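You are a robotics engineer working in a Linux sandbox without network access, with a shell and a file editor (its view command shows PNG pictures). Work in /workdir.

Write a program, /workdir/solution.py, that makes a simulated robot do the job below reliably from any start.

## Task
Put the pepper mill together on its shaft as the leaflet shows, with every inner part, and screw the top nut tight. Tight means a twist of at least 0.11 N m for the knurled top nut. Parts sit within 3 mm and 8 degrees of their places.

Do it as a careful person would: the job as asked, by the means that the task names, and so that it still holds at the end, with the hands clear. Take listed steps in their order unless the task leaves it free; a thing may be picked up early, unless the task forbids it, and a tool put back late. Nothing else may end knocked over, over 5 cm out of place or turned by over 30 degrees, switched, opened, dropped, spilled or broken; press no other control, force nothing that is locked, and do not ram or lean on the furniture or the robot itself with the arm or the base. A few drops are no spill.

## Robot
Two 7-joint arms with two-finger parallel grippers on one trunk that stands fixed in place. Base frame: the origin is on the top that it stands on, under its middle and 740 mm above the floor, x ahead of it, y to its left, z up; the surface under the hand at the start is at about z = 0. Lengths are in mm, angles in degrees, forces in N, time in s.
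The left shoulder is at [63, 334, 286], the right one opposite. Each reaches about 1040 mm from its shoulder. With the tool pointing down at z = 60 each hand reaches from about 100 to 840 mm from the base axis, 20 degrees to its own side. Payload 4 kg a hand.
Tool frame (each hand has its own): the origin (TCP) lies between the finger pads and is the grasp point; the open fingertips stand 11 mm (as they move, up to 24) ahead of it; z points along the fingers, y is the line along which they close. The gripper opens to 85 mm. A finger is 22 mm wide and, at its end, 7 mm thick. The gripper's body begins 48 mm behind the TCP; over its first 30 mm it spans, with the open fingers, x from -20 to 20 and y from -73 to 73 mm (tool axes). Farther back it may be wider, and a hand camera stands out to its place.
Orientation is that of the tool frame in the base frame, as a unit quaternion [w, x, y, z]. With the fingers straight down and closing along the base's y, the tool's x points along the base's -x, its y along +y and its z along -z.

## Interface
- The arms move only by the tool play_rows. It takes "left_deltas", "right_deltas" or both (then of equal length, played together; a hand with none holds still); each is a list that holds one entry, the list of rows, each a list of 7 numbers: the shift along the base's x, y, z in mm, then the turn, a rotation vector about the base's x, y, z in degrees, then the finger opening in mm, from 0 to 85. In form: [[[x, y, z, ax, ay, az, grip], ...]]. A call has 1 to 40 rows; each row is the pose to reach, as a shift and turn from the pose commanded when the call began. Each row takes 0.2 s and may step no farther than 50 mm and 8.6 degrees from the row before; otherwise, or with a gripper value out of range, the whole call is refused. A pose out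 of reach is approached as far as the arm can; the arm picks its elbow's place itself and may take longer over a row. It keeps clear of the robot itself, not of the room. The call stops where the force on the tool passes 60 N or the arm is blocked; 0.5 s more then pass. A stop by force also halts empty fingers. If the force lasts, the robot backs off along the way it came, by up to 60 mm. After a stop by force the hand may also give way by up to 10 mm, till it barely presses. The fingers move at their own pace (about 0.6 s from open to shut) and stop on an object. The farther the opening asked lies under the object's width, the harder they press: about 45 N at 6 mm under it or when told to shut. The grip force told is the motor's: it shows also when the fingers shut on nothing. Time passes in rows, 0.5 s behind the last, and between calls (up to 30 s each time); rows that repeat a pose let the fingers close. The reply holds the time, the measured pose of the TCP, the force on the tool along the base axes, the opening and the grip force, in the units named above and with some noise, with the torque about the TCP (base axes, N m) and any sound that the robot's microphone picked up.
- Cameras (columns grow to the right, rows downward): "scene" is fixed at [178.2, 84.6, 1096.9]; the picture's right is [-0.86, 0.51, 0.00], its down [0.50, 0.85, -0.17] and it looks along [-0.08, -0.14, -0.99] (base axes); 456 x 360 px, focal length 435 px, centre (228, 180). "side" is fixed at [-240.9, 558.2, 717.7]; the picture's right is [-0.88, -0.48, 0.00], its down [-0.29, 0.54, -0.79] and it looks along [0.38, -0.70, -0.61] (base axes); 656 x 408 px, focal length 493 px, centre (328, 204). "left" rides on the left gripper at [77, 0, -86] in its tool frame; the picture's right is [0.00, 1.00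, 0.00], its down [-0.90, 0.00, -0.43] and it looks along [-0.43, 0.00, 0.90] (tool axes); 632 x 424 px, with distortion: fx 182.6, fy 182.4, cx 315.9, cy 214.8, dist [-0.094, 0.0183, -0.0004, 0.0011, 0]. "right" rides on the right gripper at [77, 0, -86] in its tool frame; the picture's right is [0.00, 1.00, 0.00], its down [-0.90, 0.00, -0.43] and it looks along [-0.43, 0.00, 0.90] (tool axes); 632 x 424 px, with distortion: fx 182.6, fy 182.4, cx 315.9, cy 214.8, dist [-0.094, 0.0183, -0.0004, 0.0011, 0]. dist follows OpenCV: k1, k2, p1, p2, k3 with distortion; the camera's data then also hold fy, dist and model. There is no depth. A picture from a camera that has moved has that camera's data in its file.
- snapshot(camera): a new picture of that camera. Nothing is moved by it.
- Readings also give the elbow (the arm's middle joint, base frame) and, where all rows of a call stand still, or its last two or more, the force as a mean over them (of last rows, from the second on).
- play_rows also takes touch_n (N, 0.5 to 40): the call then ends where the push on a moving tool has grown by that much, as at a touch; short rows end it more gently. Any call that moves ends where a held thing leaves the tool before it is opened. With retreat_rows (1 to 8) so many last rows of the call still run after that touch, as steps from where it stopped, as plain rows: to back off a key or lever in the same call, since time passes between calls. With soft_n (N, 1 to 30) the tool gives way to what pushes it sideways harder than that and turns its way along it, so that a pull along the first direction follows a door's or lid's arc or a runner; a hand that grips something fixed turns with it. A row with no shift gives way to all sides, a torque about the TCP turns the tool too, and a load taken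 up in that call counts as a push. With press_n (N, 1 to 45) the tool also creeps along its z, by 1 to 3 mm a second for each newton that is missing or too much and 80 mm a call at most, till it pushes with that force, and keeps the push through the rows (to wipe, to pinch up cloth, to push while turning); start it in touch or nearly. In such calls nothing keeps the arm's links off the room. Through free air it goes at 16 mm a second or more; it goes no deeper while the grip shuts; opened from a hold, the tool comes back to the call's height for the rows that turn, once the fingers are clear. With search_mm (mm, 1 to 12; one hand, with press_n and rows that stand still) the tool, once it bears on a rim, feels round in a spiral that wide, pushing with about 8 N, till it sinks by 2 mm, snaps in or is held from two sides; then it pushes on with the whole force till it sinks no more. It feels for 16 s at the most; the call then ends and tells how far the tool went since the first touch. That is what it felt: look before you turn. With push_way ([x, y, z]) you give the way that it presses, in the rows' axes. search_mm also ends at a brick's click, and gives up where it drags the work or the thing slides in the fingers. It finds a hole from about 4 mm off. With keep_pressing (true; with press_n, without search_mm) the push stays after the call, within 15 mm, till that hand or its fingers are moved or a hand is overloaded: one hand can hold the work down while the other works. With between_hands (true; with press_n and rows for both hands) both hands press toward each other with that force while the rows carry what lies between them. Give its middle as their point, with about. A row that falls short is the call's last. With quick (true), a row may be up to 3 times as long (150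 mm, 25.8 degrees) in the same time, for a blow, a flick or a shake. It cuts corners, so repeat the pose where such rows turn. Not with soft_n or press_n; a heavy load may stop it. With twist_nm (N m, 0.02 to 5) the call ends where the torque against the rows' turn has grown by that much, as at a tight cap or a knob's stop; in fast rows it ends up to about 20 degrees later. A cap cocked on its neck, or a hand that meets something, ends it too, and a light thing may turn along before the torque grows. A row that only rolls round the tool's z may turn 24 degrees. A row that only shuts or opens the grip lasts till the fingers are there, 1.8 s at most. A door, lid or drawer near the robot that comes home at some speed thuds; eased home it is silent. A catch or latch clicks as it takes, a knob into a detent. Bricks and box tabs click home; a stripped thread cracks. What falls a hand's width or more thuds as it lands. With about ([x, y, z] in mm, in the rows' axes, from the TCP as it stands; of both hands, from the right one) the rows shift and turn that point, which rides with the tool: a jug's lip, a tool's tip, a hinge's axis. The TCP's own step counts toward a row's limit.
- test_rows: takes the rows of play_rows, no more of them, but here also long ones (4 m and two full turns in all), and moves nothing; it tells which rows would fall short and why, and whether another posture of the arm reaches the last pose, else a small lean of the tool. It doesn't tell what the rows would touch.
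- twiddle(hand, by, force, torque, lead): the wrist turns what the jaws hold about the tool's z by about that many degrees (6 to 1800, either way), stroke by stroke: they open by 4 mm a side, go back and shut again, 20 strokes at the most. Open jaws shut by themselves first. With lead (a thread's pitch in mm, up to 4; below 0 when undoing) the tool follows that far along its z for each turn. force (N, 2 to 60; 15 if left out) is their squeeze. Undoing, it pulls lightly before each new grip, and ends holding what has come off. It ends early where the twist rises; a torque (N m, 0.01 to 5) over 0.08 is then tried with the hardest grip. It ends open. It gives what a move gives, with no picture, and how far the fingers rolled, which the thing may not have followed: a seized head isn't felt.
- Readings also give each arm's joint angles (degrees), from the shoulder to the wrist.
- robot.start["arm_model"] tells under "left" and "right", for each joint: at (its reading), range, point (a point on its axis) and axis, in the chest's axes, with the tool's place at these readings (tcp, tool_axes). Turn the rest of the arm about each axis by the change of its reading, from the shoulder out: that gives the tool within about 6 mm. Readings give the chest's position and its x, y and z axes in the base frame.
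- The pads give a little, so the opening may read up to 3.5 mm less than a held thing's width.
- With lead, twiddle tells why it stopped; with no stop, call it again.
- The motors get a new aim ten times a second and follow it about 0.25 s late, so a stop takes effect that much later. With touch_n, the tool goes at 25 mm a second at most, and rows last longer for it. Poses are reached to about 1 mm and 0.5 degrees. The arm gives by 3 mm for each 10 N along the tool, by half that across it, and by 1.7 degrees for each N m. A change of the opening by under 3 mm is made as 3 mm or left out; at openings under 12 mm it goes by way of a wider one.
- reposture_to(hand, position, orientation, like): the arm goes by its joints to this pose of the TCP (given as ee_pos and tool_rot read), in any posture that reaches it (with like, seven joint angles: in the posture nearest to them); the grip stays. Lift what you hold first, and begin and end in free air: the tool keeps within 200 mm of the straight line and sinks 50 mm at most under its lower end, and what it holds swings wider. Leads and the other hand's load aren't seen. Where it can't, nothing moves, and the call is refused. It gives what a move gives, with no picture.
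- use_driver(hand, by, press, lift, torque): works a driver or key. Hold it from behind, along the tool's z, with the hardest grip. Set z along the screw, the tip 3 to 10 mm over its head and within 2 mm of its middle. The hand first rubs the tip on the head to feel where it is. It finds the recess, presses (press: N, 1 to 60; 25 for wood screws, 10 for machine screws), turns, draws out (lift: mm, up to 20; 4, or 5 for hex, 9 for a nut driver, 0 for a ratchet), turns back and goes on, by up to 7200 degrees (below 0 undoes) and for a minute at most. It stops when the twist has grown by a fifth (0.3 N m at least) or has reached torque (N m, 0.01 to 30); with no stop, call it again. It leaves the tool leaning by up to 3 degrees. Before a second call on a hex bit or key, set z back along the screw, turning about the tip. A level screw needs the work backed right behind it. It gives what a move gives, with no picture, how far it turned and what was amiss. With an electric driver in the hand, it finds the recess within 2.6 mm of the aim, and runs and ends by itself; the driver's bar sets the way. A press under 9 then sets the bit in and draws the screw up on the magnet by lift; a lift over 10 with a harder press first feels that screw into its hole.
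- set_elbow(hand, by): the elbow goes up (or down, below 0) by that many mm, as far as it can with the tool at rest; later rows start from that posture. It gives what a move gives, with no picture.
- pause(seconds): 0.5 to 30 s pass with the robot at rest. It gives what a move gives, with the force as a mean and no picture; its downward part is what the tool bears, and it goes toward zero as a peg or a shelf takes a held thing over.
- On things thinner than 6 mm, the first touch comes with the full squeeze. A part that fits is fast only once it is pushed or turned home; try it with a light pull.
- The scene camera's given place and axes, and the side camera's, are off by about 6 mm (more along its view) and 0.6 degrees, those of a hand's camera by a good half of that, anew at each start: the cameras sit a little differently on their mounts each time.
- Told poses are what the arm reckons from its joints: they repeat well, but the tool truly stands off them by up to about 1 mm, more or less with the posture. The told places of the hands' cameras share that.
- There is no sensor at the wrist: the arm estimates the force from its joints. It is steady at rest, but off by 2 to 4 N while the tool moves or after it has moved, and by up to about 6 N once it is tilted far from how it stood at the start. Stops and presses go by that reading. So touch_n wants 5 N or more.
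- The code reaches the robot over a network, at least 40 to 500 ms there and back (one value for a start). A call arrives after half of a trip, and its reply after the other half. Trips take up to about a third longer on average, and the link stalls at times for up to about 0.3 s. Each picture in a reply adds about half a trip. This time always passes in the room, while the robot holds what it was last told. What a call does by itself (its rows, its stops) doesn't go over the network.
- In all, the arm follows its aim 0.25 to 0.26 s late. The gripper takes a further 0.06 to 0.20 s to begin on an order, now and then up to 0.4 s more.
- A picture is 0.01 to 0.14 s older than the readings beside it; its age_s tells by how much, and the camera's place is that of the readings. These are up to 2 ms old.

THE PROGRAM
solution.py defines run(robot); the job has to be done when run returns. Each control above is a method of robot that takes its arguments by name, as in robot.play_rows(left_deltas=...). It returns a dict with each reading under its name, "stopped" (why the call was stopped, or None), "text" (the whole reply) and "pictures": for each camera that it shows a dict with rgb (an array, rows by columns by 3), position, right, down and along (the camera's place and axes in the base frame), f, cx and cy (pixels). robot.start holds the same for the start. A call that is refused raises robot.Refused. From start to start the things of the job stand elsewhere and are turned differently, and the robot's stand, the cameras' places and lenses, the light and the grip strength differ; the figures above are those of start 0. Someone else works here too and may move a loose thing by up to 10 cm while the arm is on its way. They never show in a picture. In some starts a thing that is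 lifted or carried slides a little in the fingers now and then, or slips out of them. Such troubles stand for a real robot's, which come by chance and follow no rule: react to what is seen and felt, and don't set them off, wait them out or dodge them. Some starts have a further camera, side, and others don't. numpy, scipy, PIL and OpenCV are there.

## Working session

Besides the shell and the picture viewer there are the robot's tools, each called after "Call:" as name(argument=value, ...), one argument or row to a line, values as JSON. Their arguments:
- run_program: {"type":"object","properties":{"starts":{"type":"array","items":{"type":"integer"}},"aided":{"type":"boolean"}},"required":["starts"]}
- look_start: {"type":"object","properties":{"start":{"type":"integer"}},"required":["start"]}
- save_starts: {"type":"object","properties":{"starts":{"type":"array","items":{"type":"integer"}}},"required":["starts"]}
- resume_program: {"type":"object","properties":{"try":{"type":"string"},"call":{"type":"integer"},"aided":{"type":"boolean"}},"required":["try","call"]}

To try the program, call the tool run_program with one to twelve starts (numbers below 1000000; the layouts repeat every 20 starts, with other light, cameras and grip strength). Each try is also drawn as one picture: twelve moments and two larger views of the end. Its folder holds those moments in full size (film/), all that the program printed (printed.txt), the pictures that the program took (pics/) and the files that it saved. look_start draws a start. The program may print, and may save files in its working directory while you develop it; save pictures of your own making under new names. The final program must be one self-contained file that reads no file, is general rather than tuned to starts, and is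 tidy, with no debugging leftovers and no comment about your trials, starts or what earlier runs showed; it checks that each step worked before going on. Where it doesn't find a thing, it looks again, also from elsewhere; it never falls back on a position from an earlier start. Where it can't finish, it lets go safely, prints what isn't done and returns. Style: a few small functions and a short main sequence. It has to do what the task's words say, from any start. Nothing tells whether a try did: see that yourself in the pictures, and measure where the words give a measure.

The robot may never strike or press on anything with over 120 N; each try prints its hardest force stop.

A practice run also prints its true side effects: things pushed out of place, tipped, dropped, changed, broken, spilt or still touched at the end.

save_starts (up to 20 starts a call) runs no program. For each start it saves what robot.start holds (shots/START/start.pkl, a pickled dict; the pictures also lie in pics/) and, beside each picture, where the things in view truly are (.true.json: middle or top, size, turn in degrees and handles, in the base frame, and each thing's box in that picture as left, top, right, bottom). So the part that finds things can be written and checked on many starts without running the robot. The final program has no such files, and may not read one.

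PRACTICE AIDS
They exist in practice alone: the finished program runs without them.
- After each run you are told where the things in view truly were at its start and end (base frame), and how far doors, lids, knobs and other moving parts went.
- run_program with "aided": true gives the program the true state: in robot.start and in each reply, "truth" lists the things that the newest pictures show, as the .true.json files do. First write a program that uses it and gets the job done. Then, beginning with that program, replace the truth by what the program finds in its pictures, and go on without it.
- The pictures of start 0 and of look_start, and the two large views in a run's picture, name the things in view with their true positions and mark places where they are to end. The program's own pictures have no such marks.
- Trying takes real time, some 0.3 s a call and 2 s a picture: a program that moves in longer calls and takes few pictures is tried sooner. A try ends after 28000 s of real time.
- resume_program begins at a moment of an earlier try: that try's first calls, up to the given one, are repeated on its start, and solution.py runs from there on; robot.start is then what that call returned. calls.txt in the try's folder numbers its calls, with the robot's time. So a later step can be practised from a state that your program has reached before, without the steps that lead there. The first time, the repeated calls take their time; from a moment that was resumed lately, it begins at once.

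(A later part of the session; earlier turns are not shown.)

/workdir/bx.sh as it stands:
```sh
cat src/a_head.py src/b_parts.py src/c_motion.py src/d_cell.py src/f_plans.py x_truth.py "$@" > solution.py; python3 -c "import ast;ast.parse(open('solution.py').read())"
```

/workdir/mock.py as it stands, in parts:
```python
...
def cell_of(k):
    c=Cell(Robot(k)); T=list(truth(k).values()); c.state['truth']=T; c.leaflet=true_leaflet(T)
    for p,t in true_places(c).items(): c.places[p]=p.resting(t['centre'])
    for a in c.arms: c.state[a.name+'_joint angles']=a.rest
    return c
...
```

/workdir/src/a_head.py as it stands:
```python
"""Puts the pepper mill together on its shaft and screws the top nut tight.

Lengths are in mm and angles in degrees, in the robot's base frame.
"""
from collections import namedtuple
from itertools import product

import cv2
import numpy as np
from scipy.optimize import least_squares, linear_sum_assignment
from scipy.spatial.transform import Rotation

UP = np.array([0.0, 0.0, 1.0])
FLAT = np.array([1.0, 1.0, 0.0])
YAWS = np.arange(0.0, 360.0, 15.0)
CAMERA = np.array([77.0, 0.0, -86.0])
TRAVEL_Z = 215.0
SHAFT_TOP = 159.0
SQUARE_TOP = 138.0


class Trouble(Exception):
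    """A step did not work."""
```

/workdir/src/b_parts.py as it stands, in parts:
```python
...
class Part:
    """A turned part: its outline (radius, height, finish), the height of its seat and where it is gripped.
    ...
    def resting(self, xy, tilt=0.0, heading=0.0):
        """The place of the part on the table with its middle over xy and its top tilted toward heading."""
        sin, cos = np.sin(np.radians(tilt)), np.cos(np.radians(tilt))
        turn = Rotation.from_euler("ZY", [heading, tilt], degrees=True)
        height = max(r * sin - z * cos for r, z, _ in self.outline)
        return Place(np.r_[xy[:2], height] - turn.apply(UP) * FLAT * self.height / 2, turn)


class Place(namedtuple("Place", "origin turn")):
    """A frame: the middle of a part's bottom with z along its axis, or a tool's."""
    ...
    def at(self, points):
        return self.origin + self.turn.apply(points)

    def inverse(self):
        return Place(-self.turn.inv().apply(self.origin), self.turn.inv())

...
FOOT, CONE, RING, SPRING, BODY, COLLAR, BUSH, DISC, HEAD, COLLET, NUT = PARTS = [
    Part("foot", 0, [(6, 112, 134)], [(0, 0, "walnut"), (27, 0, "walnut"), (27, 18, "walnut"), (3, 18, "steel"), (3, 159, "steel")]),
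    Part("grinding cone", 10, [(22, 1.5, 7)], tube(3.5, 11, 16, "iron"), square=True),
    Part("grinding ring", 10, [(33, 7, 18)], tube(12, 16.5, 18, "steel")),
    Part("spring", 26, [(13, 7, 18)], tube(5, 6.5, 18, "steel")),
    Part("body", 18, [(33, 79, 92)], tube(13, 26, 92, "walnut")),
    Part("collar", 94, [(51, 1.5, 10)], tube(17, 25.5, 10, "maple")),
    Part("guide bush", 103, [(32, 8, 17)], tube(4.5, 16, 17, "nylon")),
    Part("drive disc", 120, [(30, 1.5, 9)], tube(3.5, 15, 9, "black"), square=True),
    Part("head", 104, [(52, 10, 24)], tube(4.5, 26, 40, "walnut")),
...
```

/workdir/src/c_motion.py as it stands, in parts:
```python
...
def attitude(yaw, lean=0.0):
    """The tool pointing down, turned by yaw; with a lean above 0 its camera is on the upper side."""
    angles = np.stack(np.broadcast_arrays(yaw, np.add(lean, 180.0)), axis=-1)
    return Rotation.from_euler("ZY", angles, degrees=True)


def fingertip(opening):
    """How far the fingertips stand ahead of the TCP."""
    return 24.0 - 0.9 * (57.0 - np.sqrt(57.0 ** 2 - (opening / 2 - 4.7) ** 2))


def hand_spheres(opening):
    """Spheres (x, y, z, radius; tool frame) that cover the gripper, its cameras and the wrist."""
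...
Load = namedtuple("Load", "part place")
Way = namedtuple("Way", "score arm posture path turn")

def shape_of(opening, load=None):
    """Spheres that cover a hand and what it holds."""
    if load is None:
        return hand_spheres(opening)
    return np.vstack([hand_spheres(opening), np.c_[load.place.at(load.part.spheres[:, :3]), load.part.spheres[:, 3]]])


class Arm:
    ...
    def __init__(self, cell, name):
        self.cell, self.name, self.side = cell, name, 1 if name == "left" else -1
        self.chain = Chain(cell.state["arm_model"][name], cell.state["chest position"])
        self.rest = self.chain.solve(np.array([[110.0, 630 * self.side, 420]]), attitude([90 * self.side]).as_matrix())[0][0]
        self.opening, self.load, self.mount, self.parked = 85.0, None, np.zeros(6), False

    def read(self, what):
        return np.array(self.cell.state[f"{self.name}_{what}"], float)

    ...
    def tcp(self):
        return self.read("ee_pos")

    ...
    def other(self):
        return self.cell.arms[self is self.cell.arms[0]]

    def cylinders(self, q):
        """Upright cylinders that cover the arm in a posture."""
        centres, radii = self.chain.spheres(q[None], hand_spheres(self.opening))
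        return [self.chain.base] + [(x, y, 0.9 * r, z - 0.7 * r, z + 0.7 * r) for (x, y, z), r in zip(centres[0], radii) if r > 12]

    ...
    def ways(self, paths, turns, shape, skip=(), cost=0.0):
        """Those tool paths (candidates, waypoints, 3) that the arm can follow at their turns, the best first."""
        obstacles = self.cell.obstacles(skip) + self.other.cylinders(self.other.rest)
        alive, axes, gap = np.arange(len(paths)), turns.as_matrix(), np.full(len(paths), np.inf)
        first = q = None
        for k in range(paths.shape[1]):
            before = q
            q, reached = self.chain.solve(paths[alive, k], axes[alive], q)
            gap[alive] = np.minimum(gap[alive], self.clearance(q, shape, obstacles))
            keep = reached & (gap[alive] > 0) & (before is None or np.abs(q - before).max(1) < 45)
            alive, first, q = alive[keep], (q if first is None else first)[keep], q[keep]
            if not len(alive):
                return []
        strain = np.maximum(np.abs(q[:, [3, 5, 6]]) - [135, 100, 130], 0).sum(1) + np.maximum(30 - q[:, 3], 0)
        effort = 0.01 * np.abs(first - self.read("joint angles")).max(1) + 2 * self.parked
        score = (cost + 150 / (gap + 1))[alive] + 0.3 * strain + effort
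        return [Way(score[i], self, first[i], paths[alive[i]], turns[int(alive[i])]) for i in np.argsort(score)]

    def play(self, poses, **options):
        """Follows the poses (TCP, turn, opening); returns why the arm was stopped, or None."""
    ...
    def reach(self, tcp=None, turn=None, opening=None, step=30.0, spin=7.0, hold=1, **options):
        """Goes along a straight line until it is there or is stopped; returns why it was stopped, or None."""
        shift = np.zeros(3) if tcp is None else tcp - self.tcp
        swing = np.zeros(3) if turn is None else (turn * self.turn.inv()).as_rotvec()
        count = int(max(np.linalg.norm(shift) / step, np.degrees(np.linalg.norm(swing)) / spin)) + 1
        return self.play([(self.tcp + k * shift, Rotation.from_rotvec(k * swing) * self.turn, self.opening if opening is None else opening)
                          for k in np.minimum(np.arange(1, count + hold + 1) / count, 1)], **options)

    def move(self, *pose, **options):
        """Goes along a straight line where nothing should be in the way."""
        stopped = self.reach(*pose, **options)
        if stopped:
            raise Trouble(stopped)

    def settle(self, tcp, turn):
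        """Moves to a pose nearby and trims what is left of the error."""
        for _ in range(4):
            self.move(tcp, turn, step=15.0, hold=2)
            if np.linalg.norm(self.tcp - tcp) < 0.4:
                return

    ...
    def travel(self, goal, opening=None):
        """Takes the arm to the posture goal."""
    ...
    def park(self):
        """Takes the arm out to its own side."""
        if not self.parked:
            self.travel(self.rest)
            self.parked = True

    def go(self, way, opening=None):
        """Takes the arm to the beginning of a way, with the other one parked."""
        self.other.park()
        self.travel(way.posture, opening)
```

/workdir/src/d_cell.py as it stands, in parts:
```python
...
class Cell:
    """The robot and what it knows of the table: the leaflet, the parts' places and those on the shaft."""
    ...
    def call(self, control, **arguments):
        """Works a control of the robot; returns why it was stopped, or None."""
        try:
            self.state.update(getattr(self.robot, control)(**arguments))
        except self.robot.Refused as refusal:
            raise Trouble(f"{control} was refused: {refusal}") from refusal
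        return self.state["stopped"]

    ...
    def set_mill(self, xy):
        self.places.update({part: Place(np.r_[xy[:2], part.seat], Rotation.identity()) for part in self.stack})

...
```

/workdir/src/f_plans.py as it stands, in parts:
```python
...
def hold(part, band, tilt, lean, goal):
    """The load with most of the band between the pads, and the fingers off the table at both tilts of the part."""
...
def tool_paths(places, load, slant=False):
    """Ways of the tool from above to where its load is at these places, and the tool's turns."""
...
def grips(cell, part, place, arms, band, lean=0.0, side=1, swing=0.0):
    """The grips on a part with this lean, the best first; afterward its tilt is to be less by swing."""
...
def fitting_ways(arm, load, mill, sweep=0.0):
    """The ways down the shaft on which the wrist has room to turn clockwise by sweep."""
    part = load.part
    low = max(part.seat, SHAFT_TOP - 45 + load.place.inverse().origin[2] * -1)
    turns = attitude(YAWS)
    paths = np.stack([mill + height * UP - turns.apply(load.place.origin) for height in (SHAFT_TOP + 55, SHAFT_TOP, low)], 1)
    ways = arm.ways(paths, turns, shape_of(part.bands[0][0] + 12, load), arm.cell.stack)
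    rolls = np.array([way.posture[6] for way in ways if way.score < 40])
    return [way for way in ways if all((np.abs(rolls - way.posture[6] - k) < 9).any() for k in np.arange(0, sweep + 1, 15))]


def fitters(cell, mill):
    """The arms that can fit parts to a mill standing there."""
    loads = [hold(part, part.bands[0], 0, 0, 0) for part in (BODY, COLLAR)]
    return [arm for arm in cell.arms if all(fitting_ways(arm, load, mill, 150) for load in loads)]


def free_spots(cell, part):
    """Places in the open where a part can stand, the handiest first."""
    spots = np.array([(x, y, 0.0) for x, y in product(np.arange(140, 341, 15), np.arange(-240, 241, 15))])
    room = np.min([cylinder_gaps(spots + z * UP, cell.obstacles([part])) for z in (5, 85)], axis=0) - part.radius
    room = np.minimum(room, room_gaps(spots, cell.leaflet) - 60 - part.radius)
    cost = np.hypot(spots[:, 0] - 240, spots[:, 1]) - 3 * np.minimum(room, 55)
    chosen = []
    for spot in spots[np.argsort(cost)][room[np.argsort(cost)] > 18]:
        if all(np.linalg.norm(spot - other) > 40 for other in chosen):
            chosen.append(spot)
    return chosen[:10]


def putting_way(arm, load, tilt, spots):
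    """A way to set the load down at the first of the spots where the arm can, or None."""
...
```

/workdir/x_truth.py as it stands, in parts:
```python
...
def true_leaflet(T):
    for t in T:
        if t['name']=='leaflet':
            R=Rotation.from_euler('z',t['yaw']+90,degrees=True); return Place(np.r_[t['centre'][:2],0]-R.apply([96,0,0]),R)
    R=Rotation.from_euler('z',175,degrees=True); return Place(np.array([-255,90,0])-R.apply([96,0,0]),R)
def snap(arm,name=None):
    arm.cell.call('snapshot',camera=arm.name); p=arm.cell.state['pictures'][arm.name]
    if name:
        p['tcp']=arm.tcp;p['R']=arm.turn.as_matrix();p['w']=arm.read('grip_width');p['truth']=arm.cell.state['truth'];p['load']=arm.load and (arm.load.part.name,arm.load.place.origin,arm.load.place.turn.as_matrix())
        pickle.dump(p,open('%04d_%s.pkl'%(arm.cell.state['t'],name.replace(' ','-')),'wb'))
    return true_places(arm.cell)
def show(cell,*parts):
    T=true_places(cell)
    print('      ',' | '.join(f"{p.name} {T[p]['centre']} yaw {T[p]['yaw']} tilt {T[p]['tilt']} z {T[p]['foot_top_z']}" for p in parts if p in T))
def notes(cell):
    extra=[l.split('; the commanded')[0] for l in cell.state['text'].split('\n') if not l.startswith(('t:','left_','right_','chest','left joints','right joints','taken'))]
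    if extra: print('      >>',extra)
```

```bash
cd /workdir && for s in 7 15; do echo == $s; grep -v "^       [a-z ]* \[[^|]*$" runs/012_start$s/printed.txt | sed 's/foot \[[^|]*|//' | grep -v '^  File\|^Traceback\|^    [a-z~^]' | cut -c1-130 | head -$((s==7?75:48)); done; grep -h "pick\|TROUB\|SLIP" runs/012_start1[39]/printed.txt
```

```text
== 7
grinding cone
   pick grinding cone left lean 0 width 21.6 31.4 t 34.7
   poke [0 0] bottom 137.7 [ 2.7 -0.6  0.5] True
        grinding cone [206.0, 136.0, 145.0] yaw -117.0 tilt 0 z [137.0, 153.0]
   turn 0 bottom 137.8 [-0.6 -0.6  5.3] [-0.   0.1  0.1] 25.2
   turn 1 bottom 137.7 [-0.7 -0.9  6.9] [ 0.2  0.  -0. ] 44.4
   turn 2 bottom 137.9 [-0.1 -0.9  7.2] [0.5 0.1 0.1] 63.8
   turn 3 bottom 137.9 [ 1.8 -1.2  5.7] [0.2 0.2 0. ] 83.2
   turn 4 bottom 137.8 [-1.7  1.1  5.9] [ 0.1 -0.1  0.1] 102.9
   turn 5 bottom 136.7 [0.2 0.8 6.9] [-0.   0.1 -0. ] 122.0
        grinding cone [207.0, 135.0, 144.0] yaw 124.0 tilt 1 z [136.0, 153.0]
   on bottom 136.7 [ 0.4 -0.9  1.9] True
   poke [1.3 0. ] bottom 137.1 [-0.6 -1.1  2. ] True
        grinding cone [208.0, 136.0, 145.0] yaw 124.0 tilt 1 z [137.0, 153.0]
   turn 0 bottom 128.6 [ 1.5 -1.5  2.4] [0.2 0.1 0.2] 140.3
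        grinding cone [208.0, 136.0, 136.0] yaw 104.0 tilt 1 z [128.0, 144.0]
   on bottom 89.0 [ 1.8 -1.1  1.7] False
        grinding cone [208.0, 136.0, 97.0] yaw 104.0 tilt 1 z [89.0, 105.0]
        grinding cone [208.0, 137.0, 18.0] yaw 108.0 tilt 0 z [10.0, 26.0]
grinding ring
   pick grinding ring left lean 15 width 33.3 25.4 t 102.9
   put [230.4  -0.8   0.3]
   pick grinding ring left lean 0 width 33.9 26.1 t 137.0
   poke [0 0] bottom 83.8 [0.5 0.1 0.5] False
        grinding ring [208.0, 137.0, 93.0] yaw -154.0 tilt 0 z [84.0, 102.0]
        grinding ring [208.0, 137.0, 19.0] yaw -164.0 tilt 0 z [10.0, 28.0]
spring
   pick spring left lean 0 width 13.2 20.8 t 174.6
   poke [0 0] bottom 82.7 [ 0.8 -1.   0.7] False
        spring [207.0, 137.0, 92.0] yaw 153.0 tilt 0 z [83.0, 101.0]
        spring [207.0, 137.0, 35.0] yaw 133.0 tilt 0 z [26.0, 44.0]
body
   pick body left lean 0 width 33.9 31.6 t 215.1
   poke [0 0] bottom 18.4 [ 1.  -0.6  1.4] True
        body [207.0, 136.0, 64.0] yaw 9.0 tilt 0 z [18.0, 110.0]
   pressed bottom 16.2 [ 1.6  1.5 17.2]
        body [208.0, 136.0, 64.0] yaw 10.0 tilt 0 z [18.0, 110.0]
collar
   pick collar left lean 0 width 51.5 31.1 t 256.7
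   poke [0 0] bottom 107.8 [-0.2 -0.8  1.6] True
   poke [1.3 0. ] bottom 108.8 [ 0.1 -0.6  0.7] True
   poke [0.4 1.2] bottom 104.8 [ 0.6 -0.4  1.4] True
   poke [-1.1  0.8] bottom 104.4 [ 0.5 -0.1  1.4] True
   poke [-1.1 -0.8] bottom 104.7 [0.1 0.  1.3] True
   poke [ 0.4 -1.2] bottom 104.5 [-0.4 -1.   2.1] True
   poke [2.5 0. ] bottom 108.7 [-1.   0.1  1.2] True
   poke [1.8 1.8] bottom 105.5 [-0.5 -1.2  0.9] True
   poke [0.  2.5] bottom 104.5 [ 0.2 -0.3  1.9] True
   poke [-1.8  1.8] bottom 106.4 [0.  0.4 1.4] True
   poke [-2.5  0. ] bottom 104.0 [ 1.1 -0.7  2. ] True
   poke [-1.8 -1.8] bottom 104.3 [1.3 0.4 1.9] True
   poke [-0.  -2.5] bottom 104.5 [ 0.4 -0.2  2.4] True
   poke [ 1.8 -1.8] bottom 104.9 [0.6 0.3 1.6] True
        collar [209.0, 136.0, 111.0] yaw -102.0 tilt 26 z [94.0, 128.0]
   pressed bottom 103.5 [-1.9  4.1 18.9]
        collar [209.0, 137.0, 110.0] yaw -102.0 tilt 27 z [92.0, 127.0]
guide bush
   pick guide bush left lean 0 width 31.9 30.5 t 370.6
   poke [0 0] bottom 107.7 [-0.7  0.3  2.5] True
   poke [1.3 0. ] bottom 107.9 [-0.5 -0.9  1.7] True
   poke [0.4 1.2] bottom 107.6 [ 0.5 -1.4 -0.1] True
   poke [-1.1  0.8] bottom 107.6 [-0.2  0.6  0.3] True
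   poke [-1.1 -0.8] bottom 107.6 [0.2 1.7 2.3] True
   poke [ 0.4 -1.2] bottom 107.4 [-1.   0.2  1.4] True
   poke [2.5 0. ] bottom 107.8 [-1.8 -1.1  1.1] True
   poke [1.8 1.8] bottom 107.0 [ 0.7 -0.2 -0.5] True
   poke [0.  2.5] bottom 106.4 [-1.   0.9  1.7] True
        guide bush [208.0, 137.0, 115.0] yaw -133.0 tilt 1 z [106.0, 123.0]
   pressed bottom 104.8 [-2.3  3.  19. ]
        guide bush [208.0, 137.0, 113.0] yaw -133.0 tilt 0 z [104.0, 121.0]
drive disc
   pick drive disc right lean 0 width 30.0 31.4 t 473.2
   poke [0 0] bottom 137.3 [ 1.4 -1.2 -0.7] True
        drive disc [207.0, 136.0, 141.0] yaw -151.0 tilt 0 z [137.0, 146.0]
   turn 0 bottom 122.0 [-1.3  0.6  2. ] [-0.2 -0.3  0. ] 0.4
== 15
grinding cone
   pick grinding cone left lean 0 width 21.6 34.0 t 38.5
   poke [0 0] bottom 138.1 [-0.6  1.1  0.3] True
        grinding cone [210.0, 63.0, 146.0] yaw 40.0 tilt 0 z [138.0, 154.0]
   turn 0 bottom 138.0 [-1.2  1.2  5.9] [-0.1 -0.1 -0. ] 7.2
   turn 1 bottom 137.5 [-2.4  1.4  5.3] [-0.2 -0.2  0. ] 25.6
   turn 2 bottom 129.9 [-1.3 -0.6  0.3] [ 0.1 -0.3  0.1] 41.4
        grinding cone [212.0, 63.0, 138.0] yaw -19.0 tilt 0 z [130.0, 146.0]
   on bottom 89.2 [-0.7  0.4  0.1] False
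        grinding cone [211.0, 63.0, 97.0] yaw -19.0 tilt 0 z [89.0, 105.0]
        grinding cone [211.0, 63.0, 18.0] yaw -19.0 tilt 0 z [10.0, 26.0]
grinding ring
   pick grinding ring left lean 0 width 33.8 34.5 t 92.0
   poke [0 0] bottom 83.8 [-1.1  0.4  0.6] False
        grinding ring [211.0, 63.0, 93.0] yaw -163.0 tilt 0 z [84.0, 102.0]
        grinding ring [211.0, 63.0, 19.0] yaw -164.0 tilt 0 z [10.0, 28.0]
spring
   pick spring left lean 0 width 13.7 22.8 t 136.1
   poke [0 0] bottom 83.2 [ 1.1 -0.4  0.5] False
        spring [211.0, 62.0, 93.0] yaw -22.0 tilt 0 z [84.0, 102.0]
        spring [212.0, 62.0, 35.0] yaw -7.0 tilt 0 z [26.0, 44.0]
body
MOVED body [140. -93.   0.] [211.0, -33.0, 46.0] 168.4
   TROUBLE moved 171.9
   pick body left lean 0 width 33.8 34.8 t 187.6
   poke [0 0] bottom 18.1 [-0.4  0.   1.2] True
        body [211.0, 63.0, 64.0] yaw -94.0 tilt 1 z [18.0, 111.0]
   pressed bottom 16.6 [-2.4  3.1 18.1]
        body [211.0, 62.0, 64.0] yaw -94.0 tilt 0 z [18.0, 110.0]
collar
   pick collar right lean 15 width 51.5 33.8 t 250.6
   put [245.6 -29.6   0.3]
   pick collar right lean 0 width 51.8 34.4 t 288.4
   poke [0 0] bottom 94.2 [2.3 1.6 0.6] True
        collar [211.0, 62.0, 99.0] yaw 107.0 tilt 0 z [94.0, 104.0]
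   pressed bottom 88.8 [-0.1 -2.3 18.1]
        collar [211.0, 63.0, 99.0] yaw 106.0 tilt 0 z [94.0, 104.0]
guide bush
   pick guide bush right lean 0 width 32.4 33.6 t 331.7
   poke [0 0] bottom 107.9 [0.5 2.7 1.5] True
   poke [1.3 0. ] bottom 107.5 [0.1 2.2 0.2] True
   poke [0.4 1.2] bottom 107.6 [-0.5  2.2  0.4] True
   poke [-1.1  0.8] bottom 107.2 [1.3 3.2 1.3] True
   poke [-1.1 -0.8] bottom 106.8 [1.5 1.5 0.6] True
        guide bush [211.0, 62.0, 116.0] yaw 80.0 tilt 1 z [107.0, 124.0]
   pressed bottom 101.3 [ 0.  -0.2 17.2]
        guide bush [211.0, 63.0, 110.0] yaw 80.0 tilt 1 z [102.0, 119.0]
drive disc
   pick grinding cone left lean 0 width 21.8 25.0 t 38.2
   pick grinding ring left lean 0 width 33.9 29.8 t 94.1
   TROUBLE the part slipped out of the fingers 99.9
    fit(pick(cell,g[0])); break
    stopped = self.play([(tcps[i], turns[int(i)], opening) for i in [*picks, picks[-1], picks[-1]]])
   pick grinding cone right lean 30 width 21.6 41.9 t 41.8
   pick grinding cone right lean 0 width 22.0 41.3 t 75.9
   pick grinding ring left lean 0 width 33.6 41.7 t 129.9
   SLIP at [ 109.7 -155.1  199.9] 133.0
   TROUBLE the part slipped out of the fingers 133.0
   pick grinding ring left lean 0 width 33.2 41.9 t 150.4
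   TROUBLE moved 183.8
   pick spring left lean 0 width 13.2 34.6 t 202.8
   TROUBLE the part slipped out of the fingers 207.9
    fit(pick(cell,g[0])); break
    stopped = self.play([(tcps[i], turns[int(i)], opening) for i in [*picks, picks[-1], picks[-1]]])
```

```bash
cd /workdir
cat > x2.py <<'E'
def run(robot):
    cell=Cell(robot); arm=cell.arms[0]; arm.opening=13
    def st(): print('   tcp',arm.tcp,'F',arm.read('wrist_force'),'T',arm.cell.state['left_ft_torque'],'j7',arm.read('joint angles')[6],'w',arm.read('grip_width'),arm.read('grip_force'),'t',cell.state['t']); snap(arm); show(cell,FOOT,NUT)
    st()
    for by in (360,720,1800,1800):
        cell.call('twiddle',hand='left',by=by,force=15,lead=1,torque=0.15); notes(cell); st()
    print({k:v for k,v in cell.state.items() if not k.startswith(('left','right','chest','arm_m','pict','truth','text'))})
    print([t for t in cell.state['truth'] if 'nut' in t['name']])
E
sh bx.sh x2.py; tail -3 runs/012_start15/calls.txt
```

```text
369 664.2 s play_rows
370 665.7 s play_rows
371 666.0 s snapshot
```

Call:
resume_program(
  try="012_start15",
  call=371,
  aided=true,
)

```text
start 15: the program ran to its end; ended at 824 s after 9 calls; force stops 0; side effects: mill knob is still touched; picture: runs/013_start15/film.png
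truly, at the start (base frame, mm): pepper mill foot middle [211.0, 62.0, 80.0], turned -105.0 degrees; grinding cone middle [272.0, -1.0, 8.0], turned 10.0 degrees; grinding ring middle [310.0, -244.0, 9.0], turned -118.0 degrees; mill spring middle [292.0, -36.0, 9.0], turned -7.0 degrees; mill body middle [140.0, -93.0, 46.0], turned -92.0 degrees; maple collar middle [29.0, 101.0, 5.0], turned -178.0 degrees; guide bush middle [204.0, -118.0, 9.0], turned 81.0 degrees; drive disc middle [75.0, 42.0, 5.0], turned 12.0 degrees; mill head middle [175.0, 302.0, 20.0], turned -44.0 degrees; brass collet middle [-14.0, -161.0, 4.0], turned 65.0 degrees; knurled top nut middle [162.0, -224.0, 9.0], turned 23.0 degrees; leaflet middle [480.0, 141.0, 133.0], turned -84.0 degrees
truly, at the end (base frame, mm): pepper mill foot middle [221.0, 86.0, 80.0], turned 102.0 degrees; grinding cone middle [219.0, 84.0, 19.0], turned -169.0 degrees; grinding ring middle [219.0, 84.0, 20.0], turned 49.0 degrees; mill spring middle [219.0, 84.0, 36.0], turned -156.0 degrees; mill body middle [221.0, 86.0, 65.0], turned 117.0 degrees; maple collar middle [222.0, 86.0, 100.0], turned -43.0 degrees; guide bush middle [222.0, 87.0, 111.0], turned -68.0 degrees; drive disc middle [222.0, 87.0, 124.0], turned 101.0 degrees; mill head middle [222.0, 87.0, 125.0], turned -127.0 degrees; brass collet middle [223.0, 87.0, 149.0], turned 176.0 degrees; knurled top nut middle [223.0, 88.0, 164.0], turned -58.0 degrees; leaflet middle [480.0, 141.0, 133.0], turned -84.0 degrees; padauk handle middle [210.0, -690.0, 40.0], turned 90.0 degrees; boxwood handle middle [210.0, -780.0, 40.0], turned 90.0 degrees; blackwood handle middle [300.0, -690.0, 40.0], turned 90.0 degrees
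   tcp [211.4  66.1 184.1] F [-1.6  0.6  0.7] T [-0.04, -0.33, -0.01] j7 6.0 w 20.9 34.3 t 666.0
       foot [212.0, 66.0, 80.0] yaw -131.0 tilt 0 z [0.0, 159.0] | top nut [212.0, 66.0, 167.0] yaw 173.0 tilt 0 z [158.0, 176.0]
      >> ['fingers rolled: 360.0', 'strokes: 4']
   tcp [211.4  66.2 183.6] F [-0.2 -0.1  0.2] T [0.25, -0.25, -0.07] j7 0.6 w 31.7 0.0 t 698.1
       foot [212.0, 65.0, 80.0] yaw -158.0 tilt 0 z [0.0, 159.0] | top nut [212.0, 65.0, 166.0] yaw 174.0 tilt 0 z [157.0, 175.0]
      >> ['fingers rolled: 720.0', 'strokes: 5']
   tcp [211.7  66.4 182.5] F [ 0.2 -0.1 -0.9] T [0.31, -0.02, -0.13] j7 132.0 w 31.7 0.1 t 748.1
       foot [214.0, 61.0, 80.0] yaw -58.0 tilt 0 z [0.0, 159.0] | top nut [214.0, 61.0, 165.0] yaw 177.0 tilt 0 z [156.0, 173.0]
      >> ['fingers rolled: 960.0', 'strokes: 6']
   tcp [214.1  68.7 182.6] F [ 0.   0.6 -0.2] T [0.13, -0.07, -0.07] j7 175.3 w 31.3 0.1 t 820.4
       foot [219.0, 83.0, 80.0] yaw 101.0 tilt 0 z [0.0, 159.0] | top nut [219.0, 83.0, 163.0] yaw -60.0 tilt 0 z [155.0, 172.0]
      >> ['fingers rolled: 0.0', 'strokes: 0', 'stopped: the jaws are shut, and hold nothing']
   tcp [214.   68.6 182.7] F [-0.5 -0.2  0.1] T [0.19, -0.09, -0.06] j7 175.3 w 0.0 25.6 t 823.6
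       foot [221.0, 86.0, 80.0] yaw 102.0 tilt 2 z [0.0, 161.0] | top nut [223.0, 88.0, 164.0] yaw -58.0 tilt 2 z [155.0, 174.0]
{'stopped': None, 't': 823.6, 'taken': '', 'fingers rolled': 0.0, 'strokes': 0}
[{'name': 'knurled top nut', 'centre': [223.0, 88.0, 164.0], 'size': [21.0, 21.0, 18.0], 'yaw': -58.0, 'tilt': 2, 'foot_top_z': [155.0, 174.0]}]
```

```bash
cd /workdir
cat > x2.py <<'E'
def run(robot):
    cell=Cell(robot); arm=cell.arms[0]; arm.opening=13
    def st(tag,pic=True):
        T=snap(arm) if pic else None
        print(tag,'tcp',arm.tcp,'F',arm.read('wrist_force'),'Tz',arm.cell.state['left_ft_torque'][2],'j7',arm.read('joint angles')[6],'w',arm.read('grip_width'),(cell.state['stopped'] or '')[:70], 'heard' in cell.state['text'] and cell.state['text'].split('heard')[1][:20],
          *([T[FOOT]['centre'][:2],T[FOOT]['yaw'],T[FOOT]['tilt'],'nut',T[NUT]['yaw'],T[NUT]['foot_top_z'][0]] if pic else []))
    st('start'); R0=arm.turn; xy=arm.tcp[:2]
    def roll(a): return R0*Rotation.from_euler('z',a,degrees=True)
    for k in range(20):
        arm.reach(hold=2,press_n=20)
        stop=arm.play([(np.r_[xy,arm.tcp[2]],roll(a),13) for a in (15,30,45,60,75,90,105,120,135,150,150)],press_n=20,twist_nm=0.2) if k else arm.reach(None,roll(150),spin=15,press_n=20)
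        st(k)
        if stop: print(cell.state['text'][-400:])
        arm.reach(opening=33,hold=2); z=arm.tcp[2]
        arm.reach(None,roll(0),spin=20); arm.reach(np.r_[xy,184.1-k*.4]); arm.reach(opening=13,hold=2)
E
sh bx.sh x2.py
```

```text
(no output)
```

Call:
resume_program(
  try="012_start15",
  call=371,
  aided=true,
)

```text
start 15: the program ran to its end; ended at 969 s after 141 calls; force stops 0; side effects: mill knob is still touched; picture: runs/014_start15/film.png
truly, at the start (base frame, mm): pepper mill foot middle [211.0, 62.0, 80.0], turned -105.0 degrees; grinding cone middle [272.0, -1.0, 8.0], turned 10.0 degrees; grinding ring middle [310.0, -244.0, 9.0], turned -118.0 degrees; mill spring middle [292.0, -36.0, 9.0], turned -7.0 degrees; mill body middle [140.0, -93.0, 46.0], turned -92.0 degrees; maple collar middle [29.0, 101.0, 5.0], turned -178.0 degrees; guide bush middle [204.0, -118.0, 9.0], turned 81.0 degrees; drive disc middle [75.0, 42.0, 5.0], turned 12.0 degrees; mill head middle [175.0, 302.0, 20.0], turned -44.0 degrees; brass collet middle [-14.0, -161.0, 4.0], turned 65.0 degrees; knurled top nut middle [162.0, -224.0, 9.0], turned 23.0 degrees; leaflet middle [480.0, 141.0, 133.0], turned -84.0 degrees
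truly, at the end (base frame, mm): pepper mill foot middle [212.0, 65.0, 80.0], turned -117.0 degrees; mill body middle [213.0, 65.0, 64.0], turned -102.0 degrees; maple collar middle [213.0, 65.0, 99.0], turned 97.0 degrees; mill head middle [213.0, 65.0, 124.0], turned 12.0 degrees; brass collet middle [213.0, 65.0, 148.0], turned 91.0 degrees; knurled top nut middle [213.0, 65.0, 161.0], turned 173.0 degrees; leaflet middle [480.0, 141.0, 133.0], turned -84.0 degrees; padauk handle middle [210.0, -690.0, 40.0], turned 90.0 degrees; boxwood handle middle [210.0, -780.0, 40.0], turned 90.0 degrees; blackwood handle middle [300.0, -690.0, 40.0], turned 90.0 degrees
start tcp [211.3  66.1 184.2] F [-1.6  0.6  0.7] Tz -0.01 j7 6.0 w 20.9  False [212.0, 66.0] -131.0 0 nut 173.0 158.0
0 tcp [212.   64.7 177.3] F [-1.9  1.6 18.4] Tz 0.01 j7 147.5 w 20.5  False [212.0, 65.0] -131.0 0 nut 31.0 157.0
1 tcp [211.7  65.9 181.4] F [-1.2  0.2  1.5] Tz -0.13 j7 55.5 w 20.9  False [212.0, 66.0] -129.0 0 nut 6.0 157.0
taken
2 tcp [212.1  65.1 176.8] F [-1.6  1.4 19.3] Tz -0.01 j7 160.0 w 20.5  False [212.0, 65.0] -130.0 0 nut -149.0 157.0
3 tcp [211.6  65.4 179.4] F [0.1 0.2 1. ] Tz -0.01 j7 92.3 w 20.9  False [212.0, 65.0] -126.0 0 nut 145.0 157.0
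taken
4 tcp [211.7  65.2 173. ] F [-0.9  1.9 18.2] Tz 0.02 j7 162.5 w 20.5  False [212.0, 65.0] -127.0 0 nut 1.0 156.0
5 tcp [211.9  65.6 173.1] F [ 0.1 -0.2  0.3] Tz -0.02 j7 140.0 w 20.5  False [212.0, 66.0] -124.0 0 nut -123.0 156.0
taken
6 tcp [212.4  65.  172.8] F [-1.8  1.  17.6] Tz 0.07 j7 163.7 w 20.5  False [212.0, 65.0] -124.0 0 nut 91.0 155.0
7 tcp [212.2  65.1 172.7] F [-0.4  1.1 19.8] Tz 0.01 j7 163.0 w 20.5  False [212.0, 65.0] -125.0 0 nut -59.0 155.0
8 tcp [212.1  65.1 173.2] F [-1.2  1.1  0.5] Tz 0.01 j7 142.6 w 20.5  False [212.0, 66.0] -124.0 0 nut 175.0 155.0
taken
9 tcp [212.3  65.3 172.7] F [ 0.9  1.3 19.3] Tz 0.03 j7 163.4 w 20.5  False [212.0, 65.0] -125.0 0 nut 31.0 154.0
10 tcp [212.   64.9 173.1] F [ 0.4  1.6 21.1] Tz -0.05 j7 163.1 w 20.5  False [212.0, 65.0] -125.0 0 nut -119.0 154.0
11 tcp [211.9  64.7 172.7] F [-0.3  1.9 19.6] Tz -0.03 j7 163.0 w 20.5  False [212.0, 65.0] -126.0 0 nut 91.0 154.0
12 tcp [212.6  64.4 172.9] F [-0.2 -0.6 21.1] Tz 0.07 j7 163.5 w 20.5  False [212.0, 65.0] -127.0 0 nut -59.0 153.0
13 tcp [212.2  65.1 175.8] F [-0.9 -0.7  1.4] Tz 0.07 j7 66.8 w 20.9  False [212.0, 64.0] -125.0 0 nut -77.0 153.0
taken
14 tcp [213.5  63.5 172.6] F [ 0.3 -1.1 19.8] Tz -0.01 j7 165.0 w 20.9  False [212.0, 64.0] -126.0 0 nut 133.0 153.0
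15 tcp [212.6  64.7 172.7] F [-2.3  0.7  1.4] Tz -0.05 j7 129.1 w 20.9  False [211.0, 64.0] -125.0 0 nut 25.0 152.0
taken
16 tcp [211.4  65.4 175.3] F [-0.8  0.5  1.6] Tz -0.09 j7 54.6 w 20.9  False [211.0, 64.0] -123.0 0 nut 21.0 153.0
taken
17 tcp [212.1  64.5 172.6] F [-1.1 -0.7 19.7] Tz -0.08 j7 162.9 w 20.5  False [211.0, 65.0] -124.0 0 nut -120.0 152.0
18 tcp [212.5  65.6 172.5] F [-1.4  2.4  1.4] Tz -0.12 j7 95.9 w 20.5  False [212.0, 65.0] -122.0 0 nut 173.0 152.0
taken
19 tcp [212.3  65.  172.9] F [-1.2  0.  -0.3] Tz -0.06 j7 52.0 w 20.5  False [212.0, 65.0] -117.0 0 nut 173.0 152.0
taken
```

```bash
cd /workdir
python3 - <<'E'
s=open('src/c_motion.py').read()
s=s.replace('Way = namedtuple("Way", "score arm posture path turn")','Way = namedtuple("Way", "score arm first last path turn")')
s=s.replace("self.other.cylinders(self.other.rest)","self.other.cylinders(self.other.waiting)")
s=s.replace("        self.opening, self.load, self.mount, self.parked = 85.0, None, np.zeros(6), False","        self.opening, self.load, self.mount, self.waiting, self.parked = 85.0, None, np.zeros(6), self.rest, False")
s=s.replace("Way(score[i], self, first[i], paths","Way(score[i], self, first[i], q[i], paths")
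s=s.replace("self.travel(way.posture, opening)","self.travel(way.first, opening)")
open('src/c_motion.py','w').write(s)
s=open('src/f_plans.py').read()
s=s.replace("""    rolls = np.array([way.posture[6] for way in ways if way.score < 40])
    return [way for way in ways if all((np.abs(rolls - way.posture[6] - k) < 9).any() for k in np.arange(0, sweep + 1, 15))]""","""    rolls = np.array([arm.side * way.last[6] for way in ways if way.score < 40])
    return [way for way in ways if all((np.abs(rolls - arm.side * way.last[6] - k) < 9).any() for k in np.arange(0, sweep + 1, 15))]""")
open('src/f_plans.py','w').write(s)
s=open('src/b_parts.py').read()
s=s.replace('Part("guide bush", 103, [(32, 8, 17)]','Part("guide bush", 101.5, [(32, 10, 17)]').replace('"drive disc", 120','"drive disc", 118')
open('src/b_parts.py','w').write(s)
E
sed -i 's/way.posture/way.first/' x1.py
cat > x2.py <<'E'
def run(robot):
    cell=Cell(robot); arm,aid=cell.arms; arm.opening=13; aid.parked=True
    cell.leaflet=true_leaflet([dict(name='leaflet',centre=[480,141],yaw=-84)]); cell.stack=PARTS[:-1]; cell.set_mill([212,66])
    def st(tag):
        T=snap(arm)
        print(tag,'t',cell.state['t'],'tcp',arm.tcp,'F',arm.read('wrist_force'),'j7',arm.read('joint angles')[6],'w',arm.read('grip_width'),
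          *([T[FOOT]['centre'][:2],T[FOOT]['yaw'],T[FOOT]['tilt'],'nut',T[NUT]['yaw'],T[NUT]['foot_top_z'][0]] if NUT in T and FOOT in T else []))
    st('start'); R0=arm.turn; xy=arm.tcp[:2]
    def roll(a): return R0*Rotation.from_euler('z',a,degrees=True)
    for k in range(4):
        arm.reach(None,roll(150),spin=20,press_n=8); notes(cell); st(k)
        arm.reach(opening=33,hold=2)
        if k<3: arm.reach(np.r_[xy,184.1-k*.4],roll(0),spin=20); arm.reach(opening=13,hold=2)
    arm.move(np.r_[xy,240]); cell.stack=PARTS; cell.set_mill(snap(arm)[FOOT]['centre']); arm.park()
    G=sorted([g for lean in (65,75,85) for g in grips(cell,FOOT,cell.places[FOOT],[aid],(54,3,16),lean)],key=lambda g:g.way.score)
    print([(round(g.way.score),round(180-g.load.place.tilt)) for g in G])
    load=hold(NUT,NUT.bands[0],0,0,0)
    for g in G:
        aid.waiting=g.way.last; W=fitting_ways(arm,load,cell.mill,150)
        if W: break
    print(g.way.path,g.way.last,len(W))
    aid.go(g.way,75)
    for p in g.way.path[1:4]: aid.move(p,g.way.turn)
    snap(aid,'holder'); aid.move(g.way.path[-1],g.way.turn,step=5,touch_n=10); aid.move(opening=46,hold=4); aid.parked=True
    print('holder',aid.read('grip_width'),aid.read('grip_force'),aid.read('wrist_force'))
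    w=W[0]; arm.go(w,33); cell.set_mill(snap(arm,'turner')[FOOT]['centre']); arm.settle(cell.mill+[0,0,183.5],w.turn); st('at nut')
    for tq in (0.2,0.2,0.2,0.2):
        cell.call('twiddle',hand='left',by=1800,force=15,lead=1,torque=tq); notes(cell); print(cell.state['left_ft_torque'],cell.state['right_ft_torque']); st(tq)
E
sh bx.sh x2.py
```

```text
(no output)
```

Call:
resume_program(
  try="012_start15",
  call=371,
  aided=true,
)

```text
start 15: the program crashed; ended at 727 s after 23 calls; force stops 0; side effects: none; picture: runs/015_start15/film.png
truly, at the start (base frame, mm): pepper mill foot middle [211.0, 62.0, 80.0], turned -105.0 degrees; grinding cone middle [272.0, -1.0, 8.0], turned 10.0 degrees; grinding ring middle [310.0, -244.0, 9.0], turned -118.0 degrees; mill spring middle [292.0, -36.0, 9.0], turned -7.0 degrees; mill body middle [140.0, -93.0, 46.0], turned -92.0 degrees; maple collar middle [29.0, 101.0, 5.0], turned -178.0 degrees; guide bush middle [204.0, -118.0, 9.0], turned 81.0 degrees; drive disc middle [75.0, 42.0, 5.0], turned 12.0 degrees; mill head middle [175.0, 302.0, 20.0], turned -44.0 degrees; brass collet middle [-14.0, -161.0, 4.0], turned 65.0 degrees; knurled top nut middle [162.0, -224.0, 9.0], turned 23.0 degrees; leaflet middle [480.0, 141.0, 133.0], turned -84.0 degrees
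truly, at the end (base frame, mm): pepper mill foot middle [211.0, 65.0, 80.0], turned -134.0 degrees; mill body middle [211.0, 65.0, 64.0], turned -119.0 degrees; maple collar middle [211.0, 65.0, 99.0], turned 82.0 degrees; mill head middle [211.0, 65.0, 124.0], turned -3.0 degrees; brass collet middle [211.0, 65.0, 148.0], turned -61.0 degrees; knurled top nut middle [211.0, 65.0, 165.0], turned -62.0 degrees; walnut spindle middle [260.0, 655.0, 57.0], turned 90.0 degrees; walnut spindle middle [260.0, 605.0, 57.0], turned 90.0 degrees; walnut spindle middle [260.0, 705.0, 57.0], turned 90.0 degrees; walnut spindle middle [260.0, 555.0, 57.0], turned 90.0 degrees; padauk handle middle [210.0, -690.0, 40.0], turned 90.0 degrees; acorn finial middle [140.0, 645.0, 12.0], turned 90.0 degrees; acorn finial middle [140.0, 535.0, 12.0], turned 90.0 degrees; boxwood handle middle [210.0, -780.0, 40.0], turned 90.0 degrees; drilled spindle block middle [260.0, 630.0, 10.0], turned -90.0 degrees; blackwood handle middle [300.0, -690.0, 40.0], turned 90.0 degrees
start t 666.0 tcp [211.3  66.1 184.2] F [-1.6  0.6  0.7] j7 6.0 w 20.9 [212.0, 66.0] -131.0 0 nut 173.0 158.0
0 t 671.7 tcp [212.   65.1 183.7] F [-1.1  0.3  9.5] j7 148.8 w 20.9 [212.0, 65.0] -131.0 0 nut 24.0 157.0
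1 t 684.9 tcp [211.6  65.8 180. ] F [0.  0.  6.9] j7 160.5 w 20.5 [211.0, 66.0] -133.0 1 nut -124.0 157.0
2 t 697.7 tcp [211.7  65.3 180.1] F [ 0.  -0.6  8. ] j7 163.1 w 20.9 [211.0, 65.0] -133.0 1 nut 88.0 157.0
3 t 710.5 tcp [211.2  66.  179.5] F [ 0.6 -1.1  9. ] j7 163.7 w 20.9 [210.0, 66.0] -134.0 1 nut -62.0 156.0
[]
Traceback (most recent call last):
  File "solution.py", line 531, in run
    print(g.way.path,g.way.last,len(W))
          ^
UnboundLocalError: cannot access local variable 'g' where it is not associated with a value
```

```bash
cd /workdir
python3 - <<'E'
s=open('src/f_plans.py').read()
s=s.replace('''def fitters(cell, mill):
    """The arms that can fit parts to a mill standing there."""
    loads = [hold(part, part.bands[0], 0, 0, 0) for part in (BODY, COLLAR)]
    return [arm for arm in cell.arms if all(fitting_ways(arm, load, mill, 150) for load in loads)]
''','''def fitters(cell, mill):
    """The arms that can fit parts to a mill standing there."""
    loads = [hold(part, part.bands[0], 0, 0, 0) for part in (BODY, COLLAR)]
    return [arm for arm in cell.arms if all(fitting_ways(arm, load, mill, 150) for load in loads)]


def plan_tightening(cell, mill):
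    """A way for one hand to the rim of the foot, and one for the other hand to the nut; or None."""
    ways, nut = [], hold(NUT, NUT.bands[0], 0, 0, 0)
    for arm, lean in product(cell.arms, (65, 75)):
        load = Load(FOOT, Place(np.array([8.0, 0, 12]), Rotation.from_euler("y", -180 - lean, degrees=True)))
        paths, turns = tool_paths([FOOT.resting(mill, 0, yaw) for yaw in YAWS], load, slant=True)
        ways += arm.ways(paths, turns, shape_of(74), [part for part in PARTS], 0)
    for way in sorted(ways, key=lambda way: way.score)[:12]:
        way.arm.waiting = way.last
        turning = fitting_ways(way.arm.other, nut, mill, 270)
        way.arm.waiting = way.arm.rest
        if turning:
            return way, turning[0]
''')
open('src/f_plans.py','w').write(s)
E
cat > t.py <<'E'
exec(open('mock.py').read().split("if __name__")[0])
for lean in (65,75):
    load = Load(FOOT, Place(np.array([8.0, 0, 12]), Rotation.from_euler("y", -180 - lean, degrees=True)))
    T=FOOT.resting([0,0])@load.place.inverse(); print(lean,T.origin,[T.at([x,0,fingertip(54)]) for x in(-11,11)]); h=hand_spheres(54); P=T.at(h[:,:3]); print((np.hypot(P[:,0],P[:,1])-h[:,3]-26).round(),(P[:,2]-h[:,3]).round())
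    l=hold(FOOT,(54,3,16),0,lean,0); print(l.place.origin)
for k in range(20):
    c=cell_of(k); c.stack=list(PARTS); c.set_mill(c.mill); r=plan_tightening(c,c.mill)
    print(k,c.mill,r and (r[0].arm.name,round(r[0].score),r[0].last,round(r[1].score)))
E
python3 t.py
```

```text
65 [14.3  0.  -2.2] [array([  0.9,   0. , -20.6]), array([-8.4,  0. , -0.6])]
[  1.   3.   1.   2.   1.   1.   7.  17.  33.  55.   4.  14.  29.  51.
  32.  80.  75.  19.   1.   3.   1.   2.   1.   1.   7.  17.  33.  55.
   4.  14.  29.  51.  32.  80.  75.  19.  50.  82. 114. 149. 185.] [-19. -16. -13.  -9.  -6.  -2. -12. -11.  -3.   7.  -1.  -0.   8.  18.
   7.  87. -19.  88. -19. -16. -13.  -9.  -6.  -2. -12. -11.  -3.   7.
  -1.  -0.   8.  18.   7.  87. -19.  88.   5.  19.  32.  47.  64.]
[-12.6   0.   20.2]
75 [13.7  0.  -4.6] [array([ -2.7,   0. , -20.4]), array([-8.4,  0. ,  0.9])]
[  1.   2.   1.   2.   1.   1.   6.  17.  33.  57.   5.  15.  31.  55.
  36.  98.  73.  37.   1.   2.   1.   2.   1.   1.   6.  17.  33.  57.
   5.  15.  31.  55.  36.  98.  73.  37.  56.  91. 125. 162. 200.] [-20. -17. -12. -10.  -5.  -3. -15. -18. -13.  -6.  -4.  -6.  -1.   5.
  -7.  63. -40.  75. -20. -17. -12. -10.  -5.  -3. -15. -18. -13.  -6.
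  -4.  -6.  -1.   5.  -7.  63. -40.  75. -16.  -8.  -1.   7.  17.]
[-13.2   0.   18.4]
0 [ 243. -260.    0.] None
1 [ 136. -156.    0.] None
2 [104. 219.   0.] None
3 [ 308. -213.    0.] None
4 [ 254. -193.    0.] None
5 [220. 263.   0.] None
6 [278.  43.   0.] None
7 [206. 136.   0.] None
8 [ 192. -182.    0.] None
9 [104.  -8.   0.] None
10 [216. 270.   0.] None
11 [147. -20.   0.] None
12 [132. 139.   0.] None
13 [323. -95.   0.] None
14 [  95. -160.    0.] None
15 [211.  62.   0.] None
16 [163.   3.   0.] None
17 [ 199. -306.    0.] None
18 [265.  93.   0.] None
19 [246.  61.   0.] None
```

```bash
cd /workdir && python3 - <<'E'
s=open('src/f_plans.py').read()
a=s.index('    ways, nut = [], hold(NUT'); b=s.index('    for way in sorted(ways, key=lambda way: way.score)[:12]')
s=s[:a]+'''    rim = Load(FOOT, Place(np.array([9.0, 0, 23]), attitude(0, 64)).inverse())
    nut = hold(NUT, NUT.bands[0], 0, 0, 0)
    paths, turns = tool_paths([FOOT.resting(mill, 0, yaw) for yaw in YAWS], rim, slant=True)
    ways = [way for arm in cell.arms for way in arm.ways(paths, turns, shape_of(74), PARTS)]
'''+s[b:]
open('src/f_plans.py','w').write(s)
E
cat > t.py <<'E'
exec(open('mock.py').read().split("if __name__")[0])
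T=Place(np.array([9.0, 0, 23]), attitude(0, 64)); print([T.at([x,0,fingertip(54)]) for x in(-11,11)]); h=hand_spheres(54); P=T.at(h[:,:3]); print((np.hypot(P[:,0],P[:,1])-h[:,3]-26).round()[:18],(P[:,2]-h[:,3]).round()[:18])
for k in range(20):
    c=cell_of(k); c.stack=list(PARTS); c.set_mill(c.mill); r=plan_tightening(c,c.mill)
    print(k,c.mill,r and (r[0].arm.name,round(r[0].score),r[0].last,round(r[1].score)))
E
python3 t.py
```

```text
[array([-4.1,  0. ,  4.4]), array([-13.7,   0. ,  24.2])]
[ 1.  1.  2.  1.  2.  1.  4. 13. 29. 51.  2. 11. 25. 47. 27. 73. 70. 11.] [  6.   9.  12.  16.  19.  23.  13.  14.  23.  34.  24.  25.  34.  44.
  33. 114.   8. 115.]
0 [ 243. -260.    0.] ('left', 9, array([ 67.5,  64.3,  -4. , 124.4,   3.8, -72.4,   4.6]), 9)
1 [ 136. -156.    0.] ('left', 19, array([ 115.3,   68.3,    3.3,   85.5,   55.7,   74.3, -153.9]), 8)
2 [104. 219.   0.] None
3 [ 308. -213.    0.] ('left', 11, array([ 46.2,  66. , -13.1, 126.6,  15.8, -71.4,  16.5]), 8)
4 [ 254. -193.    0.] None
5 [220. 263.   0.] ('right', 9, array([ 74.3,  64.2,  -0.3, 125.3,   0.4, -73.5,   0.4]), 10)
6 [278.  43.   0.] None
7 [206. 136.   0.] None
8 [ 192. -182.    0.] None
9 [104.  -8.   0.] None
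10 [216. 270.   0.] ('right', 9, array([ 76.2,  64.1,   0.8, 124.3,  -0.4, -72.3,  -0.9]), 10)
11 [147. -20.   0.] None
12 [132. 139.   0.] ('right', 18, array([ 116.5,   67.6,    3.3,   88.6,   55.3,   73.5, -156.2]), 11)
13 [323. -95.   0.] None
14 [  95. -160.    0.] ('left', 17, array([ 119. ,   69.7,    3.3,   80.5,   51.9,   78. , -151.8]), 9)
15 [211.  62.   0.] None
16 [163.   3.   0.] None
17 [ 199. -306.    0.] None
18 [265.  93.   0.] None
19 [246.  61.   0.] None
```

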